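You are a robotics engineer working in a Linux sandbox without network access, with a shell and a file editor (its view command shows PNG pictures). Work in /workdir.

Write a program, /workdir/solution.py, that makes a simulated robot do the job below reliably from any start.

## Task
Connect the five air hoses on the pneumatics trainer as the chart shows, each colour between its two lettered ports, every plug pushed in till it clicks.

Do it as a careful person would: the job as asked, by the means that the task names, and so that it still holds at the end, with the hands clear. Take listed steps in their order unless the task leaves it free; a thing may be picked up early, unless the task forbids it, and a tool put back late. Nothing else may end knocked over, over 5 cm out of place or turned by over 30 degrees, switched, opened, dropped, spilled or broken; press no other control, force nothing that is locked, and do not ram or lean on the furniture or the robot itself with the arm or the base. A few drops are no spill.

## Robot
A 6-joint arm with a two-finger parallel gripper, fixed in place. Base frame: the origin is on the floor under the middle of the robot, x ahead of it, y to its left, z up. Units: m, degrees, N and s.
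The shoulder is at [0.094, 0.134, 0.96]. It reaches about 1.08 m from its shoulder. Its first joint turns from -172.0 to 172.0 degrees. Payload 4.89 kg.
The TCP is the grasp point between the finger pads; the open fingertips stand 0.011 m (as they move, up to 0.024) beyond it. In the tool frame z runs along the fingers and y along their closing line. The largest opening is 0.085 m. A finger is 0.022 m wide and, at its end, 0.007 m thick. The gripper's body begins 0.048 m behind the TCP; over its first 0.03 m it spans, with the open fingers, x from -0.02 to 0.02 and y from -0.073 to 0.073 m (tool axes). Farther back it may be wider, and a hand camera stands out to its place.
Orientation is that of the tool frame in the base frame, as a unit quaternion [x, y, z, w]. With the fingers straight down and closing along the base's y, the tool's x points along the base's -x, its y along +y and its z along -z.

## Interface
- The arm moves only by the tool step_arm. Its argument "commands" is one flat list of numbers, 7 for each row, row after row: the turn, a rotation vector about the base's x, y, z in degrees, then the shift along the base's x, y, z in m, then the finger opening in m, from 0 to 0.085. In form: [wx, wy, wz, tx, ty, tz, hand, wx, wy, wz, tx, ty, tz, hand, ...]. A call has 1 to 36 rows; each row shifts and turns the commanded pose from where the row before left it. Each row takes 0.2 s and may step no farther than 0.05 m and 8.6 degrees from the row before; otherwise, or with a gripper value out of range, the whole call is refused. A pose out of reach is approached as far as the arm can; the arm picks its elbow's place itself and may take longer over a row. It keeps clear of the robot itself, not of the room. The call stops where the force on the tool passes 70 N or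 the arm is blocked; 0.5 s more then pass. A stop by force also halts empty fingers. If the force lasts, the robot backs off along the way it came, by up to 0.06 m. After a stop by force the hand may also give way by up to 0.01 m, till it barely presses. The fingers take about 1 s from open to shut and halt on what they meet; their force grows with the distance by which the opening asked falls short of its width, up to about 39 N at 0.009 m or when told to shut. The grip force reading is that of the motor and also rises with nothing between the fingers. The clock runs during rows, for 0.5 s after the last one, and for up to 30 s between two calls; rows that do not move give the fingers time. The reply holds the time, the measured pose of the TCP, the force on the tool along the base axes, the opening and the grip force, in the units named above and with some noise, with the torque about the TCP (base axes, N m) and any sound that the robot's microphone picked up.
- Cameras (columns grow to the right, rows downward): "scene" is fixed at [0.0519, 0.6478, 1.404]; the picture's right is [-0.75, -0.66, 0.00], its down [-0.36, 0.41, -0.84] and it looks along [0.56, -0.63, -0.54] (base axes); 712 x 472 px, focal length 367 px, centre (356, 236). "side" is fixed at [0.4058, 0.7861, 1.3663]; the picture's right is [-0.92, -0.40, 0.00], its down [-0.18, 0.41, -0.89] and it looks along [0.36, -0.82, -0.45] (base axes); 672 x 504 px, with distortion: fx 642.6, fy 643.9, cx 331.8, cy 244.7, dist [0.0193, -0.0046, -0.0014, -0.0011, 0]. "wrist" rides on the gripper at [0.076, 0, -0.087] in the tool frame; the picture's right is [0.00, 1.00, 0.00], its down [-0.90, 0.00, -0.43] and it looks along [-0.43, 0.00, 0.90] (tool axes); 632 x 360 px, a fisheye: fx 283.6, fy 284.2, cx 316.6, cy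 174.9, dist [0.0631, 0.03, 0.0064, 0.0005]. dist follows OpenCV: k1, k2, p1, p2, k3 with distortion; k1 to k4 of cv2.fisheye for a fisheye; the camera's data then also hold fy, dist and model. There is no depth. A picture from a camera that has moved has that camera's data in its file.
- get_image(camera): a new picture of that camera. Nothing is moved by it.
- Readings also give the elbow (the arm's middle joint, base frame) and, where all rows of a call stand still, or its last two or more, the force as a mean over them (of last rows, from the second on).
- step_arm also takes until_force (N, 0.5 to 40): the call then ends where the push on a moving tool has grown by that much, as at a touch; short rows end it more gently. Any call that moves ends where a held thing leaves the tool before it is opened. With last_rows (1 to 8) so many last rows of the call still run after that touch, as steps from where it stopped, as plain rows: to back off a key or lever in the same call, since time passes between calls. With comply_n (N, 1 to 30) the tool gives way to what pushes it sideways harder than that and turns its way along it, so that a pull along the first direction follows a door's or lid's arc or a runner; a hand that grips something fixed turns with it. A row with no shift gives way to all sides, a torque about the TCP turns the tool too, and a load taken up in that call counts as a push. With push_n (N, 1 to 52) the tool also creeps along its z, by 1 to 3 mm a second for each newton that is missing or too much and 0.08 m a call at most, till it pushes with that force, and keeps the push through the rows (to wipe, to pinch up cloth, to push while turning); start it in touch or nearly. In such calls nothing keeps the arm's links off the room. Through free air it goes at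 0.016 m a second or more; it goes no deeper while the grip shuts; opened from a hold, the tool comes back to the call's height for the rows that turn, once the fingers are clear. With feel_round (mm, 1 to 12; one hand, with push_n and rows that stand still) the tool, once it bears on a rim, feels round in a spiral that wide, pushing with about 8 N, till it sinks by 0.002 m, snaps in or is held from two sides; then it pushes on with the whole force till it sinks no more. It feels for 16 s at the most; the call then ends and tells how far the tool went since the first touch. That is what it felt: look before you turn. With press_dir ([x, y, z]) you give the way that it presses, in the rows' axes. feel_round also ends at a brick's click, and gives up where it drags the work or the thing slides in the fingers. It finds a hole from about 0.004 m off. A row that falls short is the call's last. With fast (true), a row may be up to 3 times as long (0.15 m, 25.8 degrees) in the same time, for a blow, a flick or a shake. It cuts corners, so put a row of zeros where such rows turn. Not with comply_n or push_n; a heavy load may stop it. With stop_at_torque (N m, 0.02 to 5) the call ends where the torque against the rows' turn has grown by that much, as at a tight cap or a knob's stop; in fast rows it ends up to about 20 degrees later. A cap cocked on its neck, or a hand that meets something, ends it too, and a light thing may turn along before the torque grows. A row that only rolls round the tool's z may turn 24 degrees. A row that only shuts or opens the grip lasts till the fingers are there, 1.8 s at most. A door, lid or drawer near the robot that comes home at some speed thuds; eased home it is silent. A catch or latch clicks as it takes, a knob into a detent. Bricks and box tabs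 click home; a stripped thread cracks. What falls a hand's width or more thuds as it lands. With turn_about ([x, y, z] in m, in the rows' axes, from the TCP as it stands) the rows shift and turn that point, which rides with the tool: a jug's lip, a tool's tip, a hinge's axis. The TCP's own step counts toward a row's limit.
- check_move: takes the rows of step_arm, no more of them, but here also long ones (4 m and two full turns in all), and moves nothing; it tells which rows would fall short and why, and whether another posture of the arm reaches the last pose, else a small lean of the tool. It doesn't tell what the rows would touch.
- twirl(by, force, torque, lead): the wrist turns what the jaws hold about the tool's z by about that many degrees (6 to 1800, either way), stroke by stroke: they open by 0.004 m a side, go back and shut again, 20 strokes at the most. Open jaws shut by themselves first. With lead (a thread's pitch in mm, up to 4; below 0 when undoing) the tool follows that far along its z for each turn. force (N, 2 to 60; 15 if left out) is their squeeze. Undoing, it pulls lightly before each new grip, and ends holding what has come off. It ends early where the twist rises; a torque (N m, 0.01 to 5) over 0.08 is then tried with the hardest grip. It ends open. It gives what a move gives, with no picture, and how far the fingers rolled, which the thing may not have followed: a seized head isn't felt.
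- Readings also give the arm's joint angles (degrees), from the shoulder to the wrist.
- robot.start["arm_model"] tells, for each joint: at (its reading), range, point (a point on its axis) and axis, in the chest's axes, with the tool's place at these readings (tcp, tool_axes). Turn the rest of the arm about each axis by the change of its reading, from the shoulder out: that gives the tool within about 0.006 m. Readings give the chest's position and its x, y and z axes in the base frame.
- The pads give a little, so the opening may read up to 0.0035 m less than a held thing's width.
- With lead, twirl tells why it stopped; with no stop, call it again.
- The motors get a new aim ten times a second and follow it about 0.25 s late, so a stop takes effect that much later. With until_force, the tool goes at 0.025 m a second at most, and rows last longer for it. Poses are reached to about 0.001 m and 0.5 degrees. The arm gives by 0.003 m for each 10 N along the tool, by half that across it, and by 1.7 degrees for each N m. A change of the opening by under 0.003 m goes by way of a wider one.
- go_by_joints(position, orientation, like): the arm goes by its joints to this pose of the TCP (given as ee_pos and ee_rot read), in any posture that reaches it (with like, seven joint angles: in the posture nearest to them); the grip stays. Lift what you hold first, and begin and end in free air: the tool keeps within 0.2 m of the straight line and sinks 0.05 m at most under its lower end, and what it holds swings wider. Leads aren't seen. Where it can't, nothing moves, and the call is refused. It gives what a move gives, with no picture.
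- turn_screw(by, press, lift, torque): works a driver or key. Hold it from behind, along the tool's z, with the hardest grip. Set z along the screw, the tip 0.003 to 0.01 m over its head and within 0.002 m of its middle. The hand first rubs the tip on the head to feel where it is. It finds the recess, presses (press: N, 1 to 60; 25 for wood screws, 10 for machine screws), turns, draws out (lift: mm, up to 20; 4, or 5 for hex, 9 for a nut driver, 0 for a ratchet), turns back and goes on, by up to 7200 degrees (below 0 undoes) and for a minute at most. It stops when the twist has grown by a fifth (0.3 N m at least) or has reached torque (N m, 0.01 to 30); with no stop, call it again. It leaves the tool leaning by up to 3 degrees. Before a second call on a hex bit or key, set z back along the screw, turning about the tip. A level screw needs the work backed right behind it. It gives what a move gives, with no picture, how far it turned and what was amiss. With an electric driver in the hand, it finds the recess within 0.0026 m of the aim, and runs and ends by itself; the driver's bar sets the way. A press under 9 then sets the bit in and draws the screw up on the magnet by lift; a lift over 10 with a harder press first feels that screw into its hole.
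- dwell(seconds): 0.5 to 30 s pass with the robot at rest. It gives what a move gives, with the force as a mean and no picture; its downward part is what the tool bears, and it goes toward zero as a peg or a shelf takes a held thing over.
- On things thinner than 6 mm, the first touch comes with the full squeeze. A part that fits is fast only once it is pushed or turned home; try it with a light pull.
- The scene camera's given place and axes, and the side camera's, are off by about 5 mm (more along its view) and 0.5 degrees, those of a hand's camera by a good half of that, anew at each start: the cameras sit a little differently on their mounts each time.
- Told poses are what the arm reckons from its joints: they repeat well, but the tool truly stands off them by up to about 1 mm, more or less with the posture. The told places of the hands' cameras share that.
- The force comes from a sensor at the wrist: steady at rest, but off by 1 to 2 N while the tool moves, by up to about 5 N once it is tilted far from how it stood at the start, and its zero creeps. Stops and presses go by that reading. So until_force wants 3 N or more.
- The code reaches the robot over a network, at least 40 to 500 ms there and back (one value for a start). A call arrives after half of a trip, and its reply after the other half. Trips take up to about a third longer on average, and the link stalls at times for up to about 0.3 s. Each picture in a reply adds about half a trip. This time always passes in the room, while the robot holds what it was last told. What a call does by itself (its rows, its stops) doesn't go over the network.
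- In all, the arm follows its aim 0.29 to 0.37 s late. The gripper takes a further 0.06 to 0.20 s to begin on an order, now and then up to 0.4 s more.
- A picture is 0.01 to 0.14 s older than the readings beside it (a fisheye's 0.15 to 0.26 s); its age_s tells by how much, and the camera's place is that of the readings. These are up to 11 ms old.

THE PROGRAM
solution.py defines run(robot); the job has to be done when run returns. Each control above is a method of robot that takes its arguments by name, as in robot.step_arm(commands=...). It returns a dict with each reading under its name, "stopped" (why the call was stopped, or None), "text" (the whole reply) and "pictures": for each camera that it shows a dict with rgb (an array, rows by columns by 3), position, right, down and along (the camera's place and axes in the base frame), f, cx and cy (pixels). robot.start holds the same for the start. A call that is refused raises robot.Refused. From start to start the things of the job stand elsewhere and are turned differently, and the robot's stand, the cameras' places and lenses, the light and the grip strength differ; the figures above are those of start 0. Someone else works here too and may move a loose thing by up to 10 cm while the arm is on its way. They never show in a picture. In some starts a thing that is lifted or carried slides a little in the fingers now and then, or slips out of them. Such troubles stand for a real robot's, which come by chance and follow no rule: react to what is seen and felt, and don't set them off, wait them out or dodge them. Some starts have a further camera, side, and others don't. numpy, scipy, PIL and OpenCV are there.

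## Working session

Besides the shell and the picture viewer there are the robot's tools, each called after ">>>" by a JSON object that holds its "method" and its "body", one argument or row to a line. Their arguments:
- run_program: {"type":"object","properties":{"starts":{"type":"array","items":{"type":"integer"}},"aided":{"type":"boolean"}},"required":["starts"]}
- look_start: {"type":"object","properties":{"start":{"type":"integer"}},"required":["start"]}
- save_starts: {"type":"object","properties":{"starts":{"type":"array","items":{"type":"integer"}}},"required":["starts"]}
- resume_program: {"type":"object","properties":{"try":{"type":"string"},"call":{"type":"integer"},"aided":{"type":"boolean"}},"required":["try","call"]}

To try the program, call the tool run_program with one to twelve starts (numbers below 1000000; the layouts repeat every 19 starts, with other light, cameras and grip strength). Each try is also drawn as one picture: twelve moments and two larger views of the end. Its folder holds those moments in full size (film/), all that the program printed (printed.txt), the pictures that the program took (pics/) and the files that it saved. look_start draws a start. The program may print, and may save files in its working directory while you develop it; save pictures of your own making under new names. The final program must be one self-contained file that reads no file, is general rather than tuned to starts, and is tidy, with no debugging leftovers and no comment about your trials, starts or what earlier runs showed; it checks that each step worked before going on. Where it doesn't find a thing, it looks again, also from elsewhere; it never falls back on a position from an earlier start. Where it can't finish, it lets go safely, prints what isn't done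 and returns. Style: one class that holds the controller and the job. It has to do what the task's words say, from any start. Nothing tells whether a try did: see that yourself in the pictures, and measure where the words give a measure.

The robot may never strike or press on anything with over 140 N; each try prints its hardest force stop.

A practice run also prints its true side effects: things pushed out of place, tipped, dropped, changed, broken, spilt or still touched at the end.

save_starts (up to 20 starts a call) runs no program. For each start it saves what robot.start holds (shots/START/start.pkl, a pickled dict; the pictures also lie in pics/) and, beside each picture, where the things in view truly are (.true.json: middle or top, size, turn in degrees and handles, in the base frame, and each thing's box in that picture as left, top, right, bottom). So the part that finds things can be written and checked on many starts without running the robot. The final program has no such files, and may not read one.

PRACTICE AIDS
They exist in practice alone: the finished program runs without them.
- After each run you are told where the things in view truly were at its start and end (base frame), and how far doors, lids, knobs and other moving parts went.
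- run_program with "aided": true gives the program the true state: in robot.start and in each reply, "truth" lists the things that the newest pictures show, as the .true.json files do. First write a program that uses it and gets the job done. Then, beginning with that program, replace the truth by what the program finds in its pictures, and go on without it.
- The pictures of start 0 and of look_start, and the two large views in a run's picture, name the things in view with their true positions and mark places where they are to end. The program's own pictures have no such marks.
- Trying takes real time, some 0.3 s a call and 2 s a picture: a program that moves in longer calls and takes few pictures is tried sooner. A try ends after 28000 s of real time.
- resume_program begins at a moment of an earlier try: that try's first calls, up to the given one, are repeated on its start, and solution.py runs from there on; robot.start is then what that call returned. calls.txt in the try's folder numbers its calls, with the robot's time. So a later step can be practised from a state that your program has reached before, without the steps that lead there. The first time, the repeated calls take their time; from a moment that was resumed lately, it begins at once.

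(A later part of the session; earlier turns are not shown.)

View /workdir/v/side6.png

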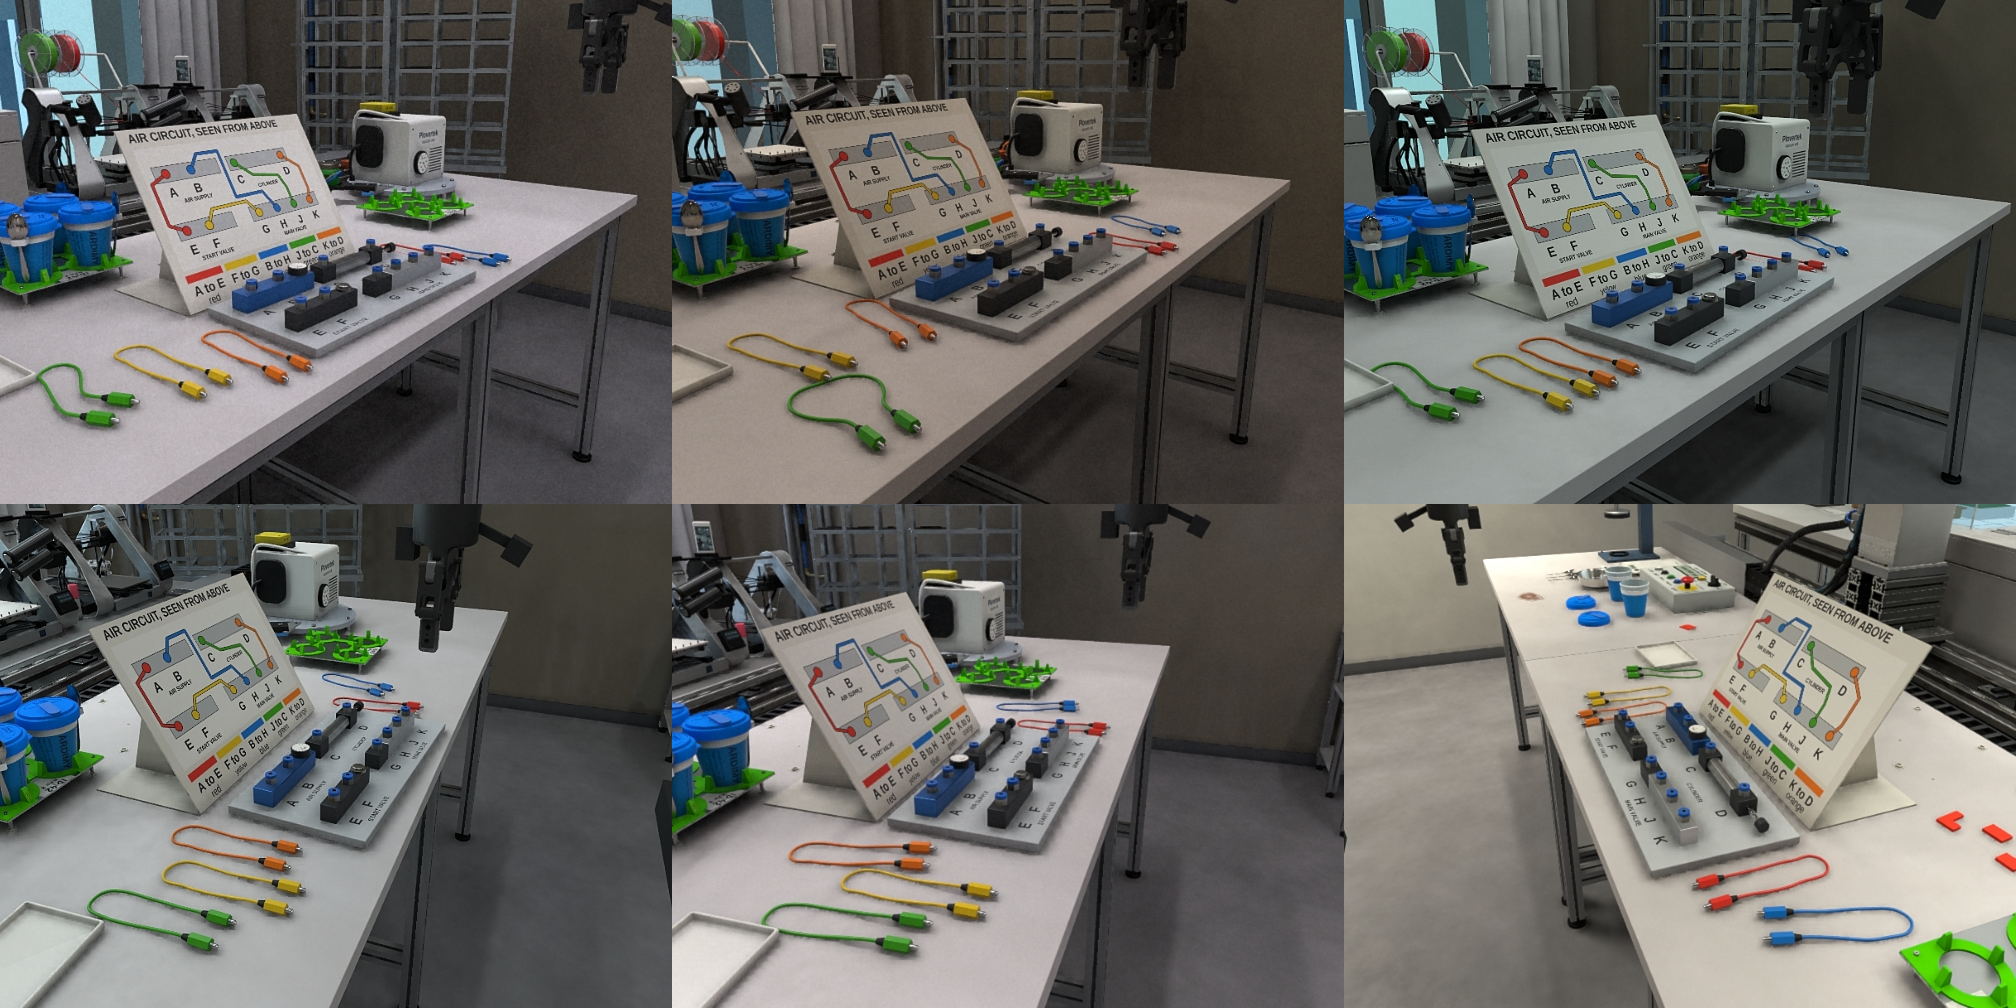

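View /workdir/v/side12.png

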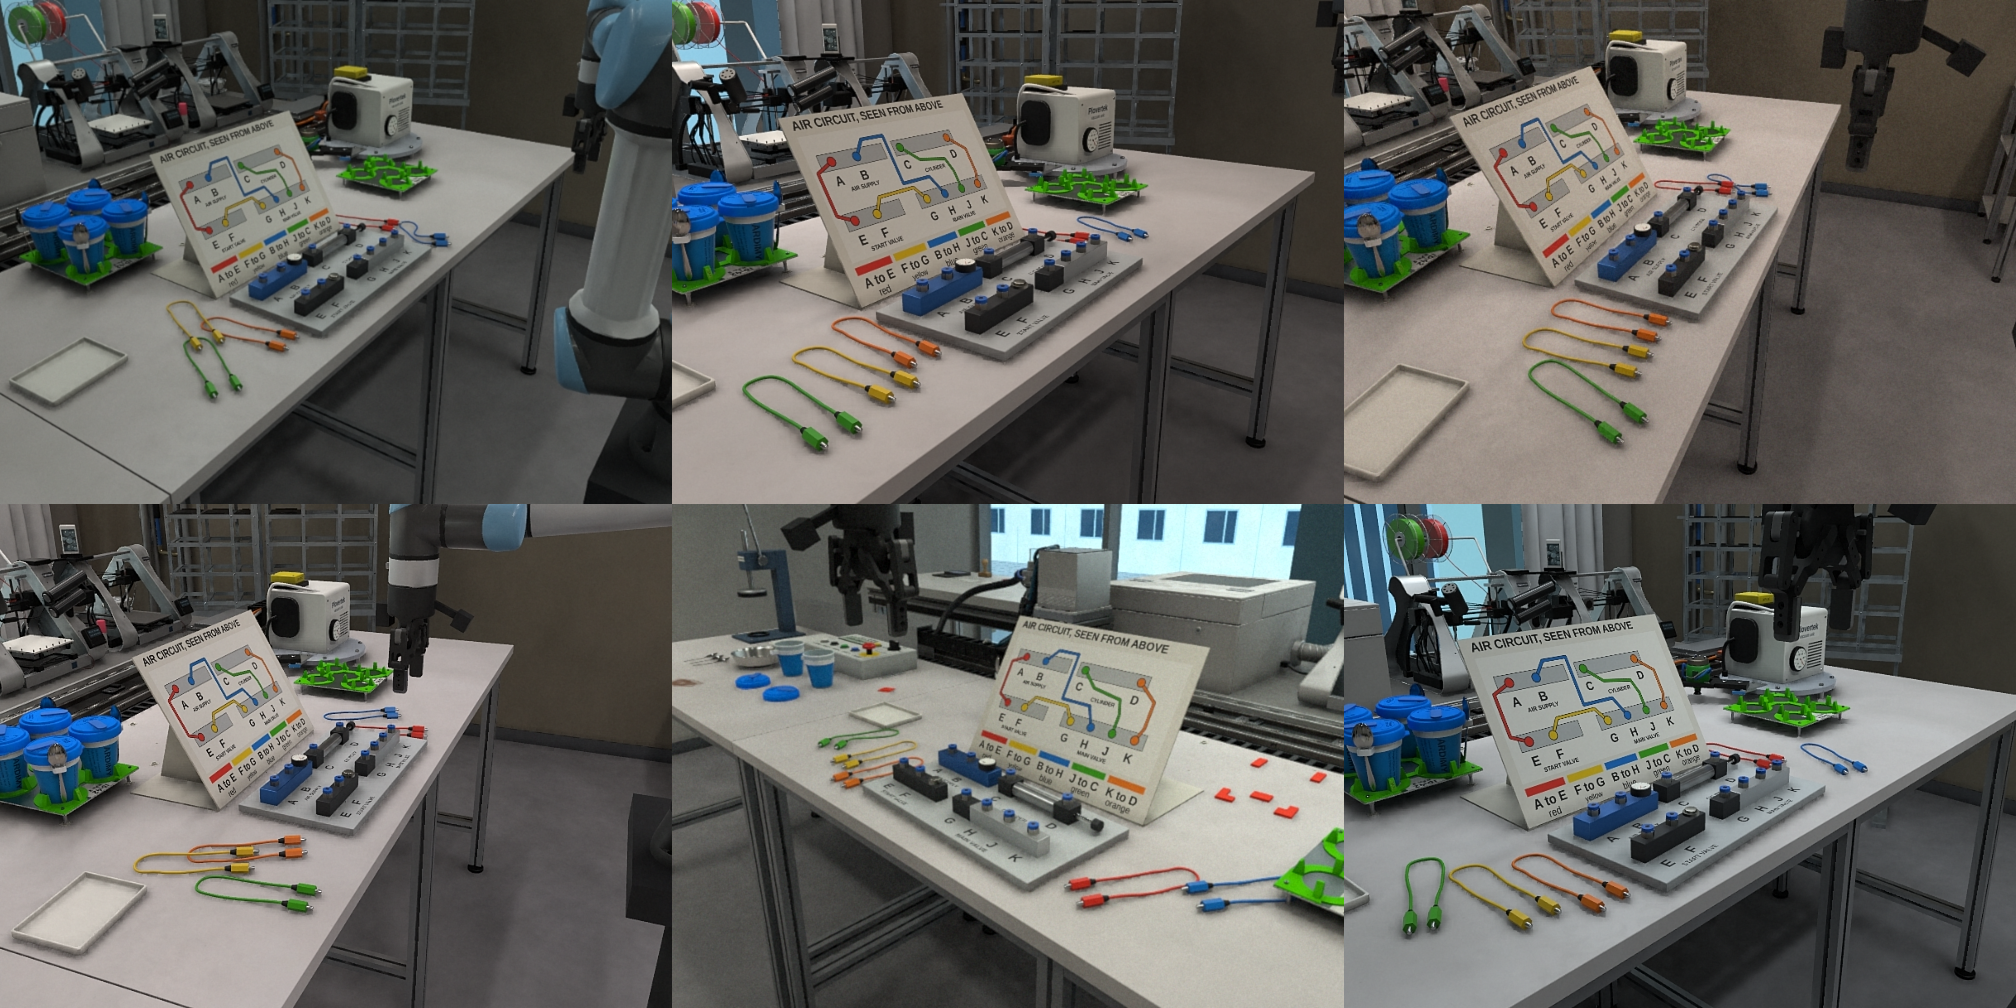

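View /workdir/v/scene0.png

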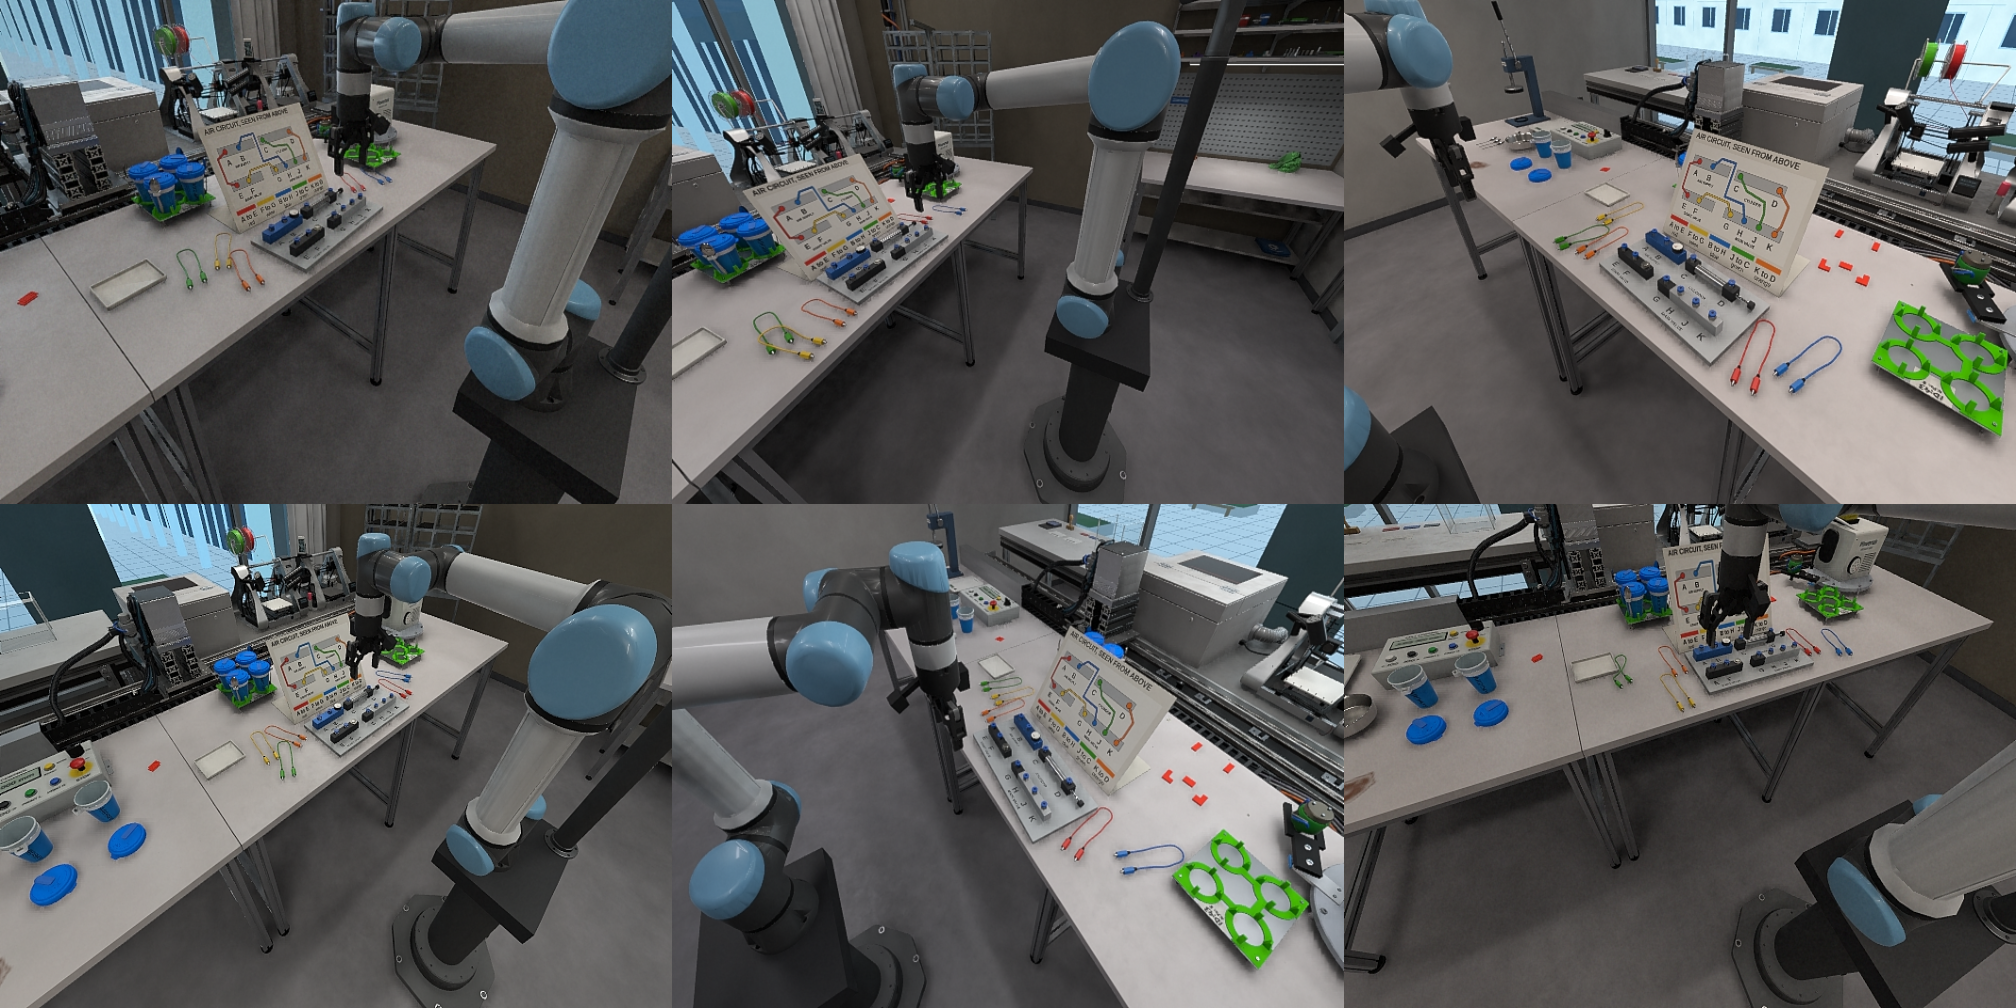

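```bash
cd /workdir; cat > sum.py <<'E'
import pickle,json,numpy as np
for i in range(20):
    s=pickle.load(open(f'shots/{i}/start.pkl','rb'))
    T={}
    for c in s['pictures']:
        for t in json.load(open(f'shots/{i}/pics/000_{c}.true.json'))['things']:
            T[(t['name'],tuple(t['centre']))]=t
    w=s['pictures']['wrist']
    print(i,s['ee_pos'],s['ee_rot'],s['chest position'],s['joint angles'],list(s['pictures']),w['rgb'].shape,w['f'],w.get('model'),(w['position']-s['ee_pos']).round(3),w['along'])
    for k in sorted(T):
        t=T[k]
        if 'air hose' in k[0]: continue
        print('    ',k[0],k[1],t.get('size'),t.get('yaw'),t.get('tilt'),t.get('foot_top_z'))
E
python3 sum.py
```

```text
0 [0.5605, 0.0116, 1.1017] [0.0, 1.0, 0.0, 0.0] [-0.0, 0.0001, 0.96] [-14.2, -1.0, 0.0, 97.0, 96.0, 90.0, -14.2] ['scene', 'wrist', 'side'] (360, 632, 3) 283.6 fisheye [-0.076 -0.     0.087] [ 4.302e-01 -8.000e-04 -9.028e-01]
     blue hose plug (0.761, -0.487, 0.856) [0.013, 0.015, 0.046] 176.0 90 [0.85, 0.863]
     blue hose plug (0.773, -0.449, 0.856) [0.013, 0.015, 0.046] 123.0 90 [0.85, 0.863]
     green hose plug (0.794, 0.331, 0.856) [0.013, 0.015, 0.046] 101.0 90 [0.85, 0.863]
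     green hose plug (0.799, 0.369, 0.856) [0.013, 0.015, 0.046] 165.0 90 [0.85, 0.863]
     orange hose plug (0.676, 0.237, 0.856) [0.013, 0.015, 0.046] 173.0 90 [0.85, 0.863]
     orange hose plug (0.684, 0.276, 0.856) [0.013, 0.015, 0.046] 131.0 90 [0.85, 0.863]
     pneumatics trainer (0.735, -0.063, 0.879) [0.42, 0.22, 0.058] -85.0 0 [0.85, 0.908]
     red hose plug (0.794, -0.357, 0.856) [0.013, 0.015, 0.046] 130.0 90 [0.85, 0.863]
     red hose plug (0.813, -0.322, 0.856) [0.013, 0.015, 0.046] -16.0 90 [0.85, 0.863]
     yellow hose plug (0.792, 0.254, 0.856) [0.013, 0.015, 0.046] 133.0 90 [0.85, 0.863]
     yellow hose plug (0.812, 0.278, 0.856) [0.013, 0.015, 0.046] 147.0 90 [0.85, 0.863]
1 [0.5513, 0.1005, 1.0997] [0.0, 1.0, 0.0, 0.0] [0.0001, -0.0, 0.9601] [-3.9, -0.9, 0.0, 97.2, 96.3, 90.0, -3.9] ['scene', 'wrist', 'side'] (360, 632, 3) 283.6 fisheye [-0.077 -0.     0.087] [ 4.312e-01  9.000e-04 -9.023e-01]
     blue hose plug (0.741, -0.291, 0.856) [0.013, 0.015, 0.046] -176.0 90 [0.85, 0.863]
     blue hose plug (0.744, -0.331, 0.856) [0.013, 0.015, 0.046] -155.0 90 [0.85, 0.863]
     green hose plug (0.775, 0.469, 0.856) [0.013, 0.015, 0.046] 157.0 90 [0.85, 0.863]
     green hose plug (0.784, 0.508, 0.856) [0.013, 0.015, 0.046] 98.0 90 [0.85, 0.863]
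     orange hose plug (0.695, 0.381, 0.856) [0.013, 0.015, 0.046] -174.0 90 [0.85, 0.863]
     orange hose plug (0.698, 0.341, 0.856) [0.013, 0.015, 0.046] 179.0 90 [0.85, 0.863]
     pneumatics trainer (0.795, 0.096, 0.879) [0.42, 0.22, 0.058] -94.0 0 [0.85, 0.908]
     red hose plug (0.84, -0.154, 0.856) [0.013, 0.015, 0.046] -171.0 90 [0.85, 0.863]
     red hose plug (0.843, -0.194, 0.856) [0.013, 0.015, 0.046] 163.0 90 [0.85, 0.863]
     yellow hose plug (0.684, 0.481, 0.856) [0.013, 0.015, 0.046] 8.0 90 [0.85, 0.863]
     yellow hose plug (0.693, 0.442, 0.856) [0.013, 0.015, 0.046] -150.0 90 [0.85, 0.863]
2 [0.3774, 0.2792, 1.1074] [-0.001, 1.0, 0.0, 0.001] [-0.0, -0.0001, 0.9601] [22.9, -12.3, 0.0, 106.1, 93.9, 90.0, 22.8] ['scene', 'wrist', 'side'] (360, 632, 3) 283.6 fisheye [-0.077  0.     0.087] [ 0.4319  0.0013 -0.9019]
     blue hose plug (0.661, -0.412, 0.856) [0.013, 0.015, 0.046] -173.0 90 [0.85, 0.863]
     blue hose plug (0.67, -0.374, 0.856) [0.013, 0.015, 0.046] 166.0 90 [0.85, 0.863]
     green hose plug (0.584, 0.303, 0.856) [0.013, 0.015, 0.046] 119.0 90 [0.85, 0.863]
     green hose plug (0.592, 0.343, 0.856) [0.013, 0.015, 0.046] -148.0 90 [0.85, 0.863]
     orange hose plug (0.611, 0.253, 0.856) [0.013, 0.015, 0.046] 176.0 90 [0.85, 0.863]
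     orange hose plug (0.614, 0.214, 0.856) [0.013, 0.015, 0.046] 177.0 90 [0.85, 0.863]
     red hose plug (0.596, -0.313, 0.856) [0.013, 0.015, 0.046] -159.0 90 [0.85, 0.863]
     red hose plug (0.607, -0.351, 0.856) [0.013, 0.015, 0.046] -168.0 90 [0.85, 0.863]
     yellow hose plug (0.754, 0.312, 0.857) [0.013, 0.015, 0.046] 176.0 90 [0.85, 0.863]
     yellow hose plug (0.756, 0.352, 0.856) [0.013, 0.015, 0.046] 180.0 90 [0.85, 0.863]
3 [0.5568, 0.0622, 1.1498] [0.0, 1.0, 0.0, 0.0] [-0.0002, -0.0, 0.96] [-8.4, -1.3, 0.0, 90.3, 89.0, 90.0, -8.3] ['scene', 'wrist', 'side'] (360, 632, 3) 283.6 fisheye [-0.077  0.     0.087] [ 4.312e-01 -1.000e-04 -9.022e-01]
     blue hose plug (0.712, -0.434, 0.856) [0.013, 0.015, 0.046] -156.0 90 [0.85, 0.863]
     blue hose plug (0.728, -0.471, 0.856) [0.013, 0.015, 0.046] -134.0 90 [0.85, 0.863]
     green hose plug (0.64, 0.306, 0.856) [0.013, 0.015, 0.046] 139.0 90 [0.85, 0.863]
     green hose plug (0.659, 0.341, 0.856) [0.013, 0.015, 0.046] 167.0 90 [0.85, 0.863]
     orange hose plug (0.736, 0.219, 0.856) [0.013, 0.015, 0.046] 86.0 90 [0.85, 0.863]
     orange hose plug (0.75, 0.181, 0.856) [0.013, 0.015, 0.046] -166.0 90 [0.85, 0.863]
     pneumatics trainer (0.688, -0.07, 0.879) [0.42, 0.22, 0.058] -90.0 0 [0.85, 0.908]
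     red hose plug (0.644, -0.364, 0.856) [0.013, 0.015, 0.046] 156.0 90 [0.85, 0.863]
     red hose plug (0.645, -0.324, 0.856) [0.013, 0.015, 0.046] -79.0 90 [0.85, 0.863]
     yellow hose plug (0.743, 0.311, 0.856) [0.013, 0.015, 0.046] 180.0 90 [0.85, 0.863]
     yellow hose plug (0.748, 0.349, 0.856) [0.013, 0.015, 0.046] 174.0 90 [0.85, 0.863]
4 [0.536, -0.0409, 1.1492] [0.0, 1.0, 0.0, 0.0] [0.0001, 0.0001, 0.9601] [-21.2, -4.5, 0.0, 93.4, 88.9, 90.0, -21.2] ['scene', 'wrist', 'side'] (360, 632, 3) 283.6 fisheye [-0.076  0.     0.087] [ 4.284e-01  6.000e-04 -9.036e-01]
     blue hose plug (0.826, -0.387, 0.856) [0.013, 0.015, 0.046] 178.0 90 [0.85, 0.863]
     blue hose plug (0.841, -0.35, 0.856) [0.013, 0.015, 0.046] 157.0 90 [0.85, 0.863]
     green hose plug (0.856, 0.402, 0.856) [0.013, 0.015, 0.046] 152.0 90 [0.85, 0.863]
     green hose plug (0.866, 0.441, 0.856) [0.013, 0.015, 0.046] 155.0 90 [0.85, 0.863]
     orange hose plug (0.786, 0.287, 0.856) [0.013, 0.015, 0.046] -177.0 90 [0.85, 0.863]
     orange hose plug (0.787, 0.247, 0.856) [0.013, 0.015, 0.046] 175.0 90 [0.85, 0.863]
     pneumatics trainer (0.786, -0.006, 0.879) [0.42, 0.22, 0.058] -95.0 0 [0.85, 0.908]
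     red hose plug (0.735, -0.254, 0.856) [0.013, 0.015, 0.046] -174.0 90 [0.85, 0.863]
     red hose plug (0.746, -0.292, 0.856) [0.013, 0.015, 0.046] -161.0 90 [0.85, 0.863]
     yellow hose plug (0.858, 0.307, 0.856) [0.013, 0.015, 0.046] 167.0 90 [0.85, 0.863]
     yellow hose plug (0.863, 0.347, 0.856) [0.013, 0.015, 0.046] 174.0 90 [0.85, 0.863]
5 [0.5313, 0.1768, 1.0964] [0.0, 1.0, 0.0, 0.0] [0.0, 0.0002, 0.96] [5.1, -0.5, 0.0, 97.3, 96.8, 90.0, 5.1] ['scene', 'wrist', 'side'] (360, 632, 3) 283.6 fisheye [-0.077 -0.     0.087] [ 0.433   0.     -0.9015]
     blue hose plug (0.654, -0.449, 0.856) [0.013, 0.015, 0.046] -175.0 90 [0.85, 0.863]
     blue hose plug (0.665, -0.411, 0.856) [0.013, 0.015, 0.046] 163.0 90 [0.85, 0.863]
     green hose plug (0.8, 0.41, 0.856) [0.013, 0.015, 0.046] 119.0 90 [0.85, 0.863]
     green hose plug (0.815, 0.372, 0.856) [0.013, 0.015, 0.046] -95.0 90 [0.85, 0.863]
     orange hose plug (0.785, 0.215, 0.856) [0.013, 0.015, 0.046] 180.0 90 [0.85, 0.863]
     orange hose plug (0.787, 0.175, 0.856) [0.013, 0.015, 0.046] 177.0 90 [0.85, 0.863]
     pneumatics trainer (0.753, -0.063, 0.879) [0.42, 0.22, 0.058] -90.0 0 [0.85, 0.908]
     red hose plug (0.705, -0.341, 0.856) [0.013, 0.015, 0.046] 153.0 90 [0.85, 0.863]
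     red hose plug (0.708, -0.301, 0.856) [0.013, 0.015, 0.046] 179.0 90 [0.85, 0.863]
     yellow hose plug (0.632, 0.255, 0.856) [0.013, 0.015, 0.046] -170.0 90 [0.85, 0.863]
     yellow hose plug (0.634, 0.215, 0.856) [0.013, 0.015, 0.046] 178.0 90 [0.85, 0.863]
6 [0.5158, -0.2197, 1.1792] [0.0, 1.0, 0.0, 0.0] [-0.0, 0.0002, 0.9601] [-41.1, -0.3, 0.0, 85.0, 84.7, 90.0, -41.1] ['scene', 'wrist', 'side'] (360, 632, 3) 283.6 fisheye [-0.076  0.     0.087] [ 4.299e-01 -1.000e-04 -9.028e-01]
     blue hose plug (0.686, -0.3, 0.856) [0.013, 0.015, 0.046] -164.0 90 [0.85, 0.863]
     blue hose plug (0.689, -0.26, 0.856) [0.013, 0.015, 0.046] 175.0 90 [0.85, 0.863]
     green hose plug (0.777, 0.5, 0.856) [0.013, 0.015, 0.046] 144.0 90 [0.85, 0.863]
     green hose plug (0.794, 0.464, 0.856) [0.013, 0.015, 0.046] -80.0 90 [0.85, 0.863]
     orange hose plug (0.696, 0.273, 0.856) [0.013, 0.015, 0.046] 168.0 90 [0.85, 0.863]
     orange hose plug (0.7, 0.313, 0.856) [0.013, 0.015, 0.046] 175.0 90 [0.85, 0.863]
     red hose plug (0.754, -0.252, 0.856) [0.013, 0.015, 0.046] 154.0 90 [0.85, 0.863]
     red hose plug (0.756, -0.212, 0.856) [0.013, 0.015, 0.046] 179.0 90 [0.85, 0.863]
     yellow hose plug (0.748, 0.36, 0.856) [0.013, 0.015, 0.046] 175.0 90 [0.85, 0.863]
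     yellow hose plug (0.748, 0.4, 0.856) [0.013, 0.015, 0.046] 179.0 90 [0.85, 0.863]
7 [0.4978, 0.1553, 1.1653] [0.001, 1.0, 0.0, 0.0] [-0.0001, 0.0, 0.9601] [2.8, -6.3, 0.0, 92.6, 86.3, 90.0, 2.9] ['scene', 'wrist', 'side'] (360, 632, 3) 283.6 fisheye [-0.077  0.001  0.087] [ 4.280e-01  7.000e-04 -9.038e-01]
     blue hose plug (0.62, -0.321, 0.856) [0.013, 0.015, 0.046] 174.0 90 [0.85, 0.863]
     blue hose plug (0.639, -0.286, 0.856) [0.013, 0.015, 0.046] 152.0 90 [0.85, 0.863]
     green hose plug (0.584, 0.516, 0.856) [0.013, 0.015, 0.046] 164.0 90 [0.85, 0.863]
     green hose plug (0.592, 0.555, 0.856) [0.013, 0.015, 0.046] -169.0 90 [0.85, 0.863]
     orange hose plug (0.704, 0.345, 0.856) [0.013, 0.015, 0.046] 156.0 90 [0.85, 0.863]
     orange hose plug (0.72, 0.382, 0.856) [0.013, 0.015, 0.046] 162.0 90 [0.85, 0.863]
     pneumatics trainer (0.706, 0.089, 0.879) [0.42, 0.22, 0.058] -90.0 0 [0.85, 0.908]
     red hose plug (0.586, -0.2, 0.856) [0.013, 0.015, 0.046] 145.0 90 [0.85, 0.863]
     red hose plug (0.594, -0.161, 0.856) [0.013, 0.015, 0.046] 171.0 90 [0.85, 0.863]
     yellow hose plug (0.733, 0.499, 0.857) [0.013, 0.015, 0.046] -179.0 90 [0.85, 0.863]
     yellow hose plug (0.735, 0.46, 0.856) [0.013, 0.015, 0.046] 176.0 90 [0.85, 0.863]
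8 [0.6033, 0.0649, 1.1707] [0.0, 1.0, 0.0, 0.001] [-0.0001, -0.0, 0.96] [-7.4, 5.3, 0.0, 80.4, 85.8, 90.0, -7.4] ['scene', 'wrist', 'side'] (360, 632, 3) 283.6 fisheye [-0.077  0.     0.087] [ 0.4302 -0.0014 -0.9028]
     blue hose plug (0.822, -0.459, 0.856) [0.013, 0.015, 0.046] 166.0 90 [0.85, 0.863]
     blue hose plug (0.845, -0.426, 0.856) [0.013, 0.015, 0.046] 145.0 90 [0.85, 0.863]
     green hose plug (0.876, 0.392, 0.856) [0.013, 0.015, 0.046] 135.0 90 [0.85, 0.863]
     green hose plug (0.887, 0.354, 0.856) [0.013, 0.015, 0.046] -149.0 90 [0.85, 0.863]
     orange hose plug (0.798, 0.19, 0.856) [0.013, 0.015, 0.046] 175.0 90 [0.85, 0.863]
     orange hose plug (0.798, 0.23, 0.856) [0.013, 0.015, 0.046] 179.0 90 [0.85, 0.863]
     pneumatics trainer (0.85, -0.059, 0.879) [0.42, 0.22, 0.058] -87.0 0 [0.85, 0.908]
     red hose plug (0.82, -0.343, 0.856) [0.013, 0.015, 0.046] 157.0 90 [0.85, 0.863]
     red hose plug (0.821, -0.303, 0.856) [0.013, 0.015, 0.046] -177.0 90 [0.85, 0.863]
     yellow hose plug (0.798, 0.26, 0.856) [0.013, 0.015, 0.046] 175.0 90 [0.85, 0.863]
     yellow hose plug (0.798, 0.3, 0.856) [0.013, 0.015, 0.046] 179.0 90 [0.85, 0.863]
9 [0.5263, 0.1746, 1.1434] [0.0, 1.0, 0.0, 0.0] [-0.0002, -0.0001, 0.9602] [4.9, -1.7, 0.0, 91.6, 89.9, 90.0, 5.0] ['scene', 'wrist', 'side'] (360, 632, 3) 283.6 fisheye [-0.077 -0.     0.087] [ 0.43    0.0015 -0.9028]
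     blue hose plug (0.72, -0.333, 0.856) [0.013, 0.015, 0.046] -178.0 90 [0.85, 0.863]
     blue hose plug (0.733, -0.295, 0.856) [0.013, 0.015, 0.046] 161.0 90 [0.85, 0.863]
     green hose plug (0.702, 0.44, 0.856) [0.013, 0.015, 0.046] 166.0 90 [0.85, 0.863]
     green hose plug (0.703, 0.48, 0.856) [0.013, 0.015, 0.046] 168.0 90 [0.85, 0.863]
     orange hose plug (0.684, 0.286, 0.856) [0.013, 0.015, 0.046] 174.0 90 [0.85, 0.863]
     orange hose plug (0.684, 0.325, 0.856) [0.013, 0.015, 0.046] -179.0 90 [0.85, 0.863]
     pneumatics trainer (0.68, 0.032, 0.879) [0.42, 0.22, 0.058] -94.0 0 [0.85, 0.908]
     red hose plug (0.639, -0.214, 0.856) [0.013, 0.015, 0.046] -176.0 90 [0.85, 0.863]
     red hose plug (0.64, -0.254, 0.856) [0.013, 0.015, 0.046] 158.0 90 [0.85, 0.863]
     yellow hose plug (0.648, 0.36, 0.856) [0.013, 0.015, 0.046] 175.0 90 [0.85, 0.863]
     yellow hose plug (0.648, 0.4, 0.856) [0.013, 0.015, 0.046] 179.0 90 [0.85, 0.863]
10 [0.592, 0.023, 1.1411] [0.0, 1.0, 0.0, 0.0] [-0.0001, 0.0001, 0.96] [-12.1, 3.1, 0.0, 87.1, 90.2, 90.0, -12.1] ['scene', 'wrist', 'side'] (360, 632, 3) 283.6 fisheye [-0.076 -0.001  0.087] [ 0.4313  0.0015 -0.9022]
     blue hose plug (0.75, -0.293, 0.856) [0.013, 0.015, 0.046] -166.0 90 [0.85, 0.863]
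     blue hose plug (0.76, -0.332, 0.856) [0.013, 0.015, 0.046] -145.0 90 [0.85, 0.863]
     green hose plug (0.744, 0.523, 0.856) [0.013, 0.015, 0.046] 173.0 90 [0.85, 0.863]
     green hose plug (0.747, 0.484, 0.856) [0.013, 0.015, 0.046] 171.0 90 [0.85, 0.863]
     orange hose plug (0.796, 0.384, 0.856) [0.013, 0.015, 0.046] -167.0 90 [0.85, 0.863]
     orange hose plug (0.805, 0.345, 0.856) [0.013, 0.015, 0.046] -174.0 90 [0.85, 0.863]
     pneumatics trainer (0.765, 0.092, 0.879) [0.42, 0.22, 0.058] -91.0 0 [0.85, 0.908]
     red hose plug (0.667, -0.199, 0.856) [0.013, 0.015, 0.046] 156.0 90 [0.85, 0.863]
     red hose plug (0.668, -0.159, 0.856) [0.013, 0.015, 0.046] -178.0 90 [0.85, 0.863]
     yellow hose plug (0.698, 0.41, 0.856) [0.013, 0.015, 0.046] 175.0 90 [0.85, 0.863]
     yellow hose plug (0.698, 0.45, 0.856) [0.013, 0.015, 0.046] 179.0 90 [0.85, 0.863]
11 [0.4274, 0.4286, 1.0976] [0.0, 1.0, 0.0, 0.0] [0.0001, -0.0001, 0.96] [35.7, 7.9, 0.0, 88.1, 96.0, 90.0, 35.7] ['scene', 'wrist', 'side'] (360, 632, 3) 283.6 fisheye [-0.076  0.     0.087] [ 0.4303 -0.0016 -0.9027]
     blue hose plug (0.696, -0.427, 0.856) [0.013, 0.015, 0.046] -175.0 90 [0.85, 0.863]
     blue hose plug (0.707, -0.389, 0.856) [0.013, 0.015, 0.046] 163.0 90 [0.85, 0.863]
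     green hose plug (0.758, 0.372, 0.856) [0.013, 0.015, 0.046] 158.0 90 [0.85, 0.863]
     green hose plug (0.767, 0.411, 0.856) [0.013, 0.015, 0.046] 95.0 90 [0.85, 0.863]
     orange hose plug (0.613, 0.219, 0.856) [0.013, 0.015, 0.046] -174.0 90 [0.85, 0.863]
     orange hose plug (0.616, 0.179, 0.856) [0.013, 0.015, 0.046] 178.0 90 [0.85, 0.863]
     red hose plug (0.652, -0.351, 0.856) [0.013, 0.015, 0.046] 158.0 90 [0.85, 0.863]
     red hose plug (0.652, -0.311, 0.856) [0.013, 0.015, 0.046] -176.0 90 [0.85, 0.863]
     yellow hose plug (0.648, 0.26, 0.856) [0.013, 0.015, 0.046] 175.0 90 [0.85, 0.863]
     yellow hose plug (0.648, 0.3, 0.856) [0.013, 0.015, 0.046] 179.0 90 [0.85, 0.863]
12 [0.3504, -0.3566, 1.1036] [0.001, 1.0, -0.001, 0.003] [0.0, 0.0, 0.9601] [-67.9, -7.0, 0.0, 102.3, 95.5, 89.8, -67.8] ['scene', 'wrist', 'side'] (360, 632, 3) 283.6 fisheye [-0.077 -0.     0.087] [ 0.4323 -0.0016 -0.9017]
     blue hose plug (0.635, -0.358, 0.856) [0.013, 0.015, 0.046] 139.0 90 [0.85, 0.863]
     blue hose plug (0.657, -0.392, 0.856) [0.013, 0.015, 0.046] -60.0 90 [0.85, 0.863]
     green hose plug (0.673, 0.297, 0.856) [0.013, 0.015, 0.046] 134.0 90 [0.85, 0.863]
     green hose plug (0.692, 0.332, 0.856) [0.013, 0.015, 0.046] 150.0 90 [0.85, 0.863]
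     orange hose plug (0.683, 0.178, 0.856) [0.013, 0.015, 0.046] -151.0 90 [0.85, 0.863]
     orange hose plug (0.69, 0.139, 0.856) [0.013, 0.015, 0.046] 175.0 90 [0.85, 0.863]
     red hose plug (0.779, -0.364, 0.856) [0.013, 0.015, 0.046] -164.0 90 [0.85, 0.863]
     red hose plug (0.787, -0.403, 0.857) [0.013, 0.015, 0.046] -167.0 90 [0.85, 0.863]
     yellow hose plug (0.787, 0.214, 0.857) [0.013, 0.015, 0.046] -26.0 89 [0.85, 0.864]
     yellow hose plug (0.803, 0.252, 0.856) [0.013, 0.015, 0.046] -103.0 90 [0.85, 0.863]
13 [0.4413, -0.2781, 1.1543] [0.0, 1.0, 0.001, -0.001] [-0.0001, -0.0, 0.9601] [-52.6, -5.2, 0.0, 93.3, 87.9, 90.0, -52.6] ['scene', 'wrist', 'side'] (360, 632, 3) 283.6 fisheye [-0.076 -0.     0.087] [ 0.4294  0.0032 -0.9031]
     blue hose plug (0.774, -0.317, 0.856) [0.013, 0.015, 0.046] 178.0 90 [0.85, 0.863]
     blue hose plug (0.789, -0.28, 0.856) [0.013, 0.015, 0.046] 157.0 90 [0.85, 0.863]
     green hose plug (0.734, 0.459, 0.856) [0.013, 0.015, 0.046] 159.0 90 [0.85, 0.863]
     green hose plug (0.74, 0.499, 0.856) [0.013, 0.015, 0.046] 161.0 90 [0.85, 0.863]
     orange hose plug (0.779, 0.286, 0.856) [0.013, 0.015, 0.046] 168.0 90 [0.85, 0.863]
     orange hose plug (0.783, 0.325, 0.856) [0.013, 0.015, 0.046] 175.0 90 [0.85, 0.863]
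     red hose plug (0.846, -0.198, 0.856) [0.013, 0.015, 0.046] -176.0 90 [0.85, 0.863]
     red hose plug (0.857, -0.236, 0.856) [0.013, 0.015, 0.046] -156.0 90 [0.85, 0.863]
     yellow hose plug (0.748, 0.36, 0.856) [0.013, 0.015, 0.046] 175.0 90 [0.85, 0.863]
     yellow hose plug (0.748, 0.4, 0.856) [0.013, 0.015, 0.046] 179.0 90 [0.85, 0.863]
14 [0.4593, 0.1294, 1.1493] [0.0, 1.0, 0.0, 0.0] [0.0002, 0.0001, 0.9601] [-0.7, -12.8, 0.0, 100.3, 87.6, 90.0, -0.7] ['scene', 'wrist', 'side'] (360, 632, 3) 283.6 fisheye [-0.077  0.     0.087] [ 4.313e-01  5.000e-04 -9.022e-01]
     blue hose plug (0.666, -0.387, 0.856) [0.013, 0.015, 0.046] 116.0 90 [0.85, 0.863]
     blue hose plug (0.678, -0.425, 0.856) [0.013, 0.015, 0.046] -85.0 90 [0.85, 0.863]
     green hose plug (0.657, 0.314, 0.856) [0.013, 0.015, 0.046] 146.0 90 [0.85, 0.863]
     green hose plug (0.671, 0.352, 0.856) [0.013, 0.015, 0.046] 148.0 90 [0.85, 0.863]
     orange hose plug (0.701, 0.133, 0.856) [0.013, 0.015, 0.046] 173.0 90 [0.85, 0.863]
     orange hose plug (0.702, 0.173, 0.856) [0.013, 0.015, 0.046] -179.0 90 [0.85, 0.863]
     red hose plug (0.746, -0.37, 0.856) [0.013, 0.015, 0.046] -167.0 90 [0.85, 0.863]
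     red hose plug (0.752, -0.409, 0.857) [0.013, 0.015, 0.046] -170.0 90 [0.85, 0.863]
     yellow hose plug (0.698, 0.21, 0.856) [0.013, 0.015, 0.046] 175.0 90 [0.85, 0.863]
     yellow hose plug (0.698, 0.25, 0.856) [0.013, 0.015, 0.046] 179.0 90 [0.85, 0.863]
15 [0.5455, 0.1279, 1.0978] [0.0, 1.0, 0.0, 0.0] [0.0, 0.0001, 0.96] [-0.7, -0.7, 0.0, 97.4, 96.6, 90.0, -0.7] ['scene', 'wrist', 'side'] (360, 632, 3) 283.6 fisheye [-0.076  0.001  0.087] [ 4.308e-01 -9.000e-04 -9.025e-01]
     blue hose plug (0.706, -0.318, 0.856) [0.013, 0.015, 0.046] -154.0 90 [0.85, 0.863]
     blue hose plug (0.724, -0.354, 0.856) [0.013, 0.015, 0.046] -132.0 90 [0.85, 0.863]
     green hose plug (0.6, 0.452, 0.856) [0.013, 0.015, 0.046] 5.0 90 [0.85, 0.863]
     green hose plug (0.604, 0.412, 0.856) [0.013, 0.015, 0.046] 7.0 90 [0.85, 0.863]
     orange hose plug (0.663, 0.331, 0.856) [0.013, 0.015, 0.046] 166.0 90 [0.85, 0.863]
     orange hose plug (0.682, 0.295, 0.856) [0.013, 0.015, 0.046] -170.0 90 [0.85, 0.863]
     pneumatics trainer (0.699, 0.027, 0.879) [0.42, 0.22, 0.058] -92.0 0 [0.85, 0.908]
     red hose plug (0.616, -0.217, 0.856) [0.013, 0.015, 0.046] -162.0 90 [0.85, 0.863]
     red hose plug (0.625, -0.256, 0.856) [0.013, 0.015, 0.046] -171.0 90 [0.85, 0.863]
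     yellow hose plug (0.72, 0.399, 0.856) [0.013, 0.015, 0.046] -92.0 90 [0.85, 0.863]
     yellow hose plug (0.736, 0.355, 0.857) [0.013, 0.015, 0.046] 24.0 89 [0.85, 0.863]
16 [0.5378, -0.1599, 1.2003] [0.0, 1.0, 0.0, 0.002] [-0.0001, 0.0001, 0.96] [-34.0, -0.4, 0.0, 82.0, 81.8, 89.9, -34.0] ['scene', 'wrist', 'side'] (360, 632, 3) 283.6 fisheye [-0.076  0.     0.087] [ 4.324e-01 -2.000e-04 -9.016e-01]
     blue hose plug (0.779, -0.508, 0.856) [0.013, 0.015, 0.046] 169.0 90 [0.85, 0.863]
     blue hose plug (0.801, -0.474, 0.856) [0.013, 0.015, 0.046] 148.0 90 [0.85, 0.863]
     green hose plug (0.721, 0.353, 0.856) [0.013, 0.015, 0.046] 145.0 90 [0.85, 0.863]
     green hose plug (0.739, 0.318, 0.856) [0.013, 0.015, 0.046] -76.0 90 [0.85, 0.863]
     orange hose plug (0.652, 0.133, 0.856) [0.013, 0.015, 0.046] 172.0 90 [0.85, 0.863]
     orange hose plug (0.653, 0.173, 0.856) [0.013, 0.015, 0.046] 179.0 90 [0.85, 0.863]
     pneumatics trainer (0.754, -0.114, 0.879) [0.42, 0.22, 0.058] -92.0 0 [0.85, 0.908]
     red hose plug (0.678, -0.396, 0.856) [0.013, 0.015, 0.046] 131.0 90 [0.85, 0.863]
     red hose plug (0.696, -0.361, 0.856) [0.013, 0.015, 0.046] 156.0 90 [0.85, 0.863]
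     yellow hose plug (0.698, 0.21, 0.856) [0.013, 0.015, 0.046] 175.0 90 [0.85, 0.863]
     yellow hose plug (0.698, 0.25, 0.856) [0.013, 0.015, 0.046] 179.0 90 [0.85, 0.863]
17 [0.3447, 0.1784, 1.1962] [0.0, 1.0, 0.0, 0.0] [-0.0002, 0.0002, 0.96] [8.5, -24.1, 0.0, 100.8, 76.6, 90.0, 8.6] ['scene', 'wrist', 'side'] (360, 632, 3) 283.6 fisheye [-0.077  0.     0.087] [ 4.294e-01 -6.000e-04 -9.031e-01]
     blue hose plug (0.562, -0.369, 0.856) [0.013, 0.015, 0.046] 173.0 90 [0.85, 0.863]
     blue hose plug (0.581, -0.334, 0.856) [0.013, 0.015, 0.046] 151.0 90 [0.85, 0.863]
     green hose plug (0.673, 0.413, 0.856) [0.013, 0.015, 0.046] 107.0 90 [0.85, 0.863]
     green hose plug (0.684, 0.437, 0.856) [0.013, 0.015, 0.046] 166.0 90 [0.85, 0.863]
     orange hose plug (0.564, 0.272, 0.856) [0.013, 0.015, 0.046] -176.0 90 [0.85, 0.863]
     orange hose plug (0.565, 0.232, 0.856) [0.013, 0.015, 0.046] 177.0 90 [0.85, 0.863]
     red hose plug (0.7, -0.302, 0.856) [0.013, 0.015, 0.046] 158.0 90 [0.85, 0.863]
     red hose plug (0.701, -0.262, 0.856) [0.013, 0.015, 0.046] -177.0 90 [0.85, 0.863]
     yellow hose plug (0.598, 0.31, 0.856) [0.013, 0.015, 0.046] 171.0 90 [0.85, 0.863]
     yellow hose plug (0.598, 0.35, 0.856) [0.013, 0.015, 0.046] 177.0 90 [0.85, 0.863]
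18 [0.2783, 0.3442, 1.0995] [0.0, 1.0, 0.0, 0.0] [-0.0002, -0.0002, 0.96] [38.5, -14.5, 0.0, 108.9, 94.4, 90.0, 38.4] ['scene', 'wrist', 'side'] (360, 632, 3) 283.6 fisheye [-0.077  0.     0.087] [ 4.306e-01 -1.000e-04 -9.026e-01]
     blue hose plug (0.743, -0.275, 0.856) [0.013, 0.015, 0.046] -161.0 90 [0.85, 0.863]
     blue hose plug (0.756, -0.313, 0.856) [0.013, 0.015, 0.046] -140.0 90 [0.85, 0.863]
     green hose plug (0.795, 0.566, 0.856) [0.013, 0.015, 0.046] 171.0 90 [0.85, 0.863]
     green hose plug (0.796, 0.526, 0.856) [0.013, 0.015, 0.046] 168.0 90 [0.85, 0.863]
     orange hose plug (0.792, 0.427, 0.856) [0.013, 0.015, 0.046] -157.0 90 [0.85, 0.863]
     orange hose plug (0.796, 0.388, 0.856) [0.013, 0.015, 0.046] 161.0 90 [0.85, 0.863]
     red hose plug (0.835, -0.147, 0.856) [0.013, 0.015, 0.046] -168.0 90 [0.85, 0.863]
     red hose plug (0.841, -0.186, 0.856) [0.013, 0.015, 0.046] 166.0 90 [0.85, 0.863]
     yellow hose plug (0.871, 0.417, 0.857) [0.013, 0.015, 0.046] -5.0 89 [0.85, 0.864]
     yellow hose plug (0.873, 0.457, 0.856) [0.013, 0.015, 0.046] -113.0 90 [0.85, 0.863]
19 [0.5595, -0.029, 1.1958] [0.001, 1.0, 0.0, 0.0] [0.0001, -0.0002, 0.96] [-18.8, -0.9, 0.0, 83.1, 82.3, 90.0, -18.8] ['scene', 'wrist', 'side'] (360, 632, 3) 283.6 fisheye [-0.076  0.     0.087] [ 0.4304 -0.0015 -0.9026]
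     blue hose plug (0.761, -0.487, 0.856) [0.013, 0.015, 0.046] 176.0 90 [0.85, 0.863]
     blue hose plug (0.773, -0.449, 0.856) [0.013, 0.015, 0.046] 123.0 90 [0.85, 0.863]
     green hose plug (0.794, 0.331, 0.856) [0.013, 0.015, 0.046] 101.0 90 [0.85, 0.863]
     green hose plug (0.799, 0.368, 0.856) [0.013, 0.015, 0.046] 165.0 90 [0.85, 0.863]
     orange hose plug (0.676, 0.236, 0.856) [0.013, 0.015, 0.046] 173.0 90 [0.85, 0.863]
     orange hose plug (0.684, 0.276, 0.856) [0.013, 0.015, 0.046] 131.0 90 [0.85, 0.863]
     pneumatics trainer (0.735, -0.063, 0.879) [0.42, 0.22, 0.058] -85.0 0 [0.85, 0.908]
     red hose plug (0.794, -0.357, 0.856) [0.013, 0.015, 0.046] 130.0 90 [0.85, 0.863]
     red hose plug (0.813, -0.322, 0.856) [0.013, 0.015, 0.046] -16.0 90 [0.85, 0.863]
     yellow hose plug (0.792, 0.254, 0.856) [0.013, 0.015, 0.046] 133.0 90 [0.85, 0.863]
     yellow hose plug (0.812, 0.278, 0.856) [0.013, 0.015, 0.046] 147.0 90 [0.85, 0.863]
```

```bash
cd /workdir; mkdir -p dev; cat > dev/base.py <<'E'
import numpy as np, cv2, pickle, time, os
from scipy.spatial.transform import Rotation as Rot
np.set_printoptions(precision=4,suppress=True,linewidth=160)
def unit(v): v=np.asarray(v,float); return v/np.linalg.norm(v)
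def frame(z,x):
    z=unit(z); x=np.asarray(x,float); x=unit(x-z*(x@z)); return np.column_stack([x,np.cross(z,x),z])
def rot(ax,deg): return Rot.from_rotvec(unit(ax)*np.radians(deg)).as_matrix()
DOWN=frame([0,0,-1],[-1,0,0])
class B:
    def __init__(s,robot):
        s.r=robot; s.take(robot.start); s.hand=0.085 if s.last['width']>0.08 else (0.0 if s.last['gripper_force']>10 else s.last['width']); s.n=0
    def take(s,o):
        s.last=o; s.p=np.array(o['ee_pos']); s.R=Rot.from_quat(o['ee_rot']).as_matrix()
    def rows(s,p0,R0,p,R,hand,step=0.04,turn=7):
        w=Rot.from_matrix(R@R0.T).as_rotvec(degrees=True); d=np.asarray(p)-p0
        n=int(max(1,np.ceil(np.linalg.norm(d)/step),np.ceil(np.linalg.norm(w)/turn)))
        return [list(w/n)+list(d/n)+[hand]]*n
    def send(s,rows,**k):
        for i in range(0,len(rows),36):
            o=s.r.step_arm(commands=[float(x) for r in rows[i:i+36] for x in r],**k); s.take(o)
            if o['stopped']: print('STOP',o['stopped']); break
        return o
    def go(s,p=None,R=None,hand=None,step=0.04,turn=7,still=0,**k):
        if hand is not None: s.hand=hand
        p=s.p if p is None else p; R=s.R if R is None else R
        return s.send(s.rows(s.p,s.R,p,R,s.hand,step,turn)+[[0]*6+[s.hand]]*still,**k)
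    def grip(s,h):
        s.hand=h; return s.send([[0]*6+[h]]*3)
    def pic(s,cam='wrist',name=None):
        o=s.r.get_image(camera=cam); P=o['pictures'][cam]
        d=dict(P); d['p']=s.p; d['R']=s.R; d['truth']=o.get('truth'); d['o']={k:v for k,v in o.items() if k!='pictures'}
        pickle.dump(d,open(f'{name or "p%02d"%s.n}.pkl','wb')); s.n+=1
        return o
    def say(s,t=''):
        o=s.last; print(t,o['time_s'],s.p,'F',o['wrist_force'],'T',o['wrist_torque'],'w',o['width'],o['gripper_force'],[l for l in o['text'].split('\n') if not l.startswith(('time_s','ee_','wrist_','width','gripper_f','joint','elbow','chest'))])
CAM=np.array([0.076,0,-0.087])
def view(target,dist,yaw=0,pitch=0):
    R=rot([0,0,1],yaw)@rot([0,1,0],pitch)@DOWN
    al=R@np.array([-0.34,0,0.94])
    return np.asarray(target)-al*dist-R@CAM,R
E
cat > dev/e1.py <<'E'
def run(robot):
    b=B(robot); print(os.getcwd(), os.listdir('.')); print(robot.start.get('truth'))
    c=np.array([0.68,0.032,0.9])
    t=time.time()
    b.go(*view(c,0.33),still=2); b.say('a'); print(b.last.keys(), b.last['pictures'].keys(),time.time()-t)
    o=b.pic(); print(o.keys(), o['text'],time.time()-t)
    for dy in (0.13,0,-0.13):
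        for dx,pt in ((-0.04,10),(0.04,-20)):
            p,R=view(c+[dx,dy,0],0.2,0,pt)
            b.go(p,R,still=2); b.say(str(p)); b.pic()
    b.go(b.p+[0,0,0.1])
    pl=np.array([0.684,0.305,0.856])
    for yaw,pt in ((0,20),(0,-20),(70,0)):
        p,R=view(pl,0.16,yaw,pt)
        b.go(p+[0,0,.1],R); b.go(p,R,still=2); b.say(str(p)); b.pic()
    b.pic('side'); b.pic('scene')
    print(time.time()-t)
E
cat dev/base.py dev/e1.py > solution.py
```

```text
(no output)
```

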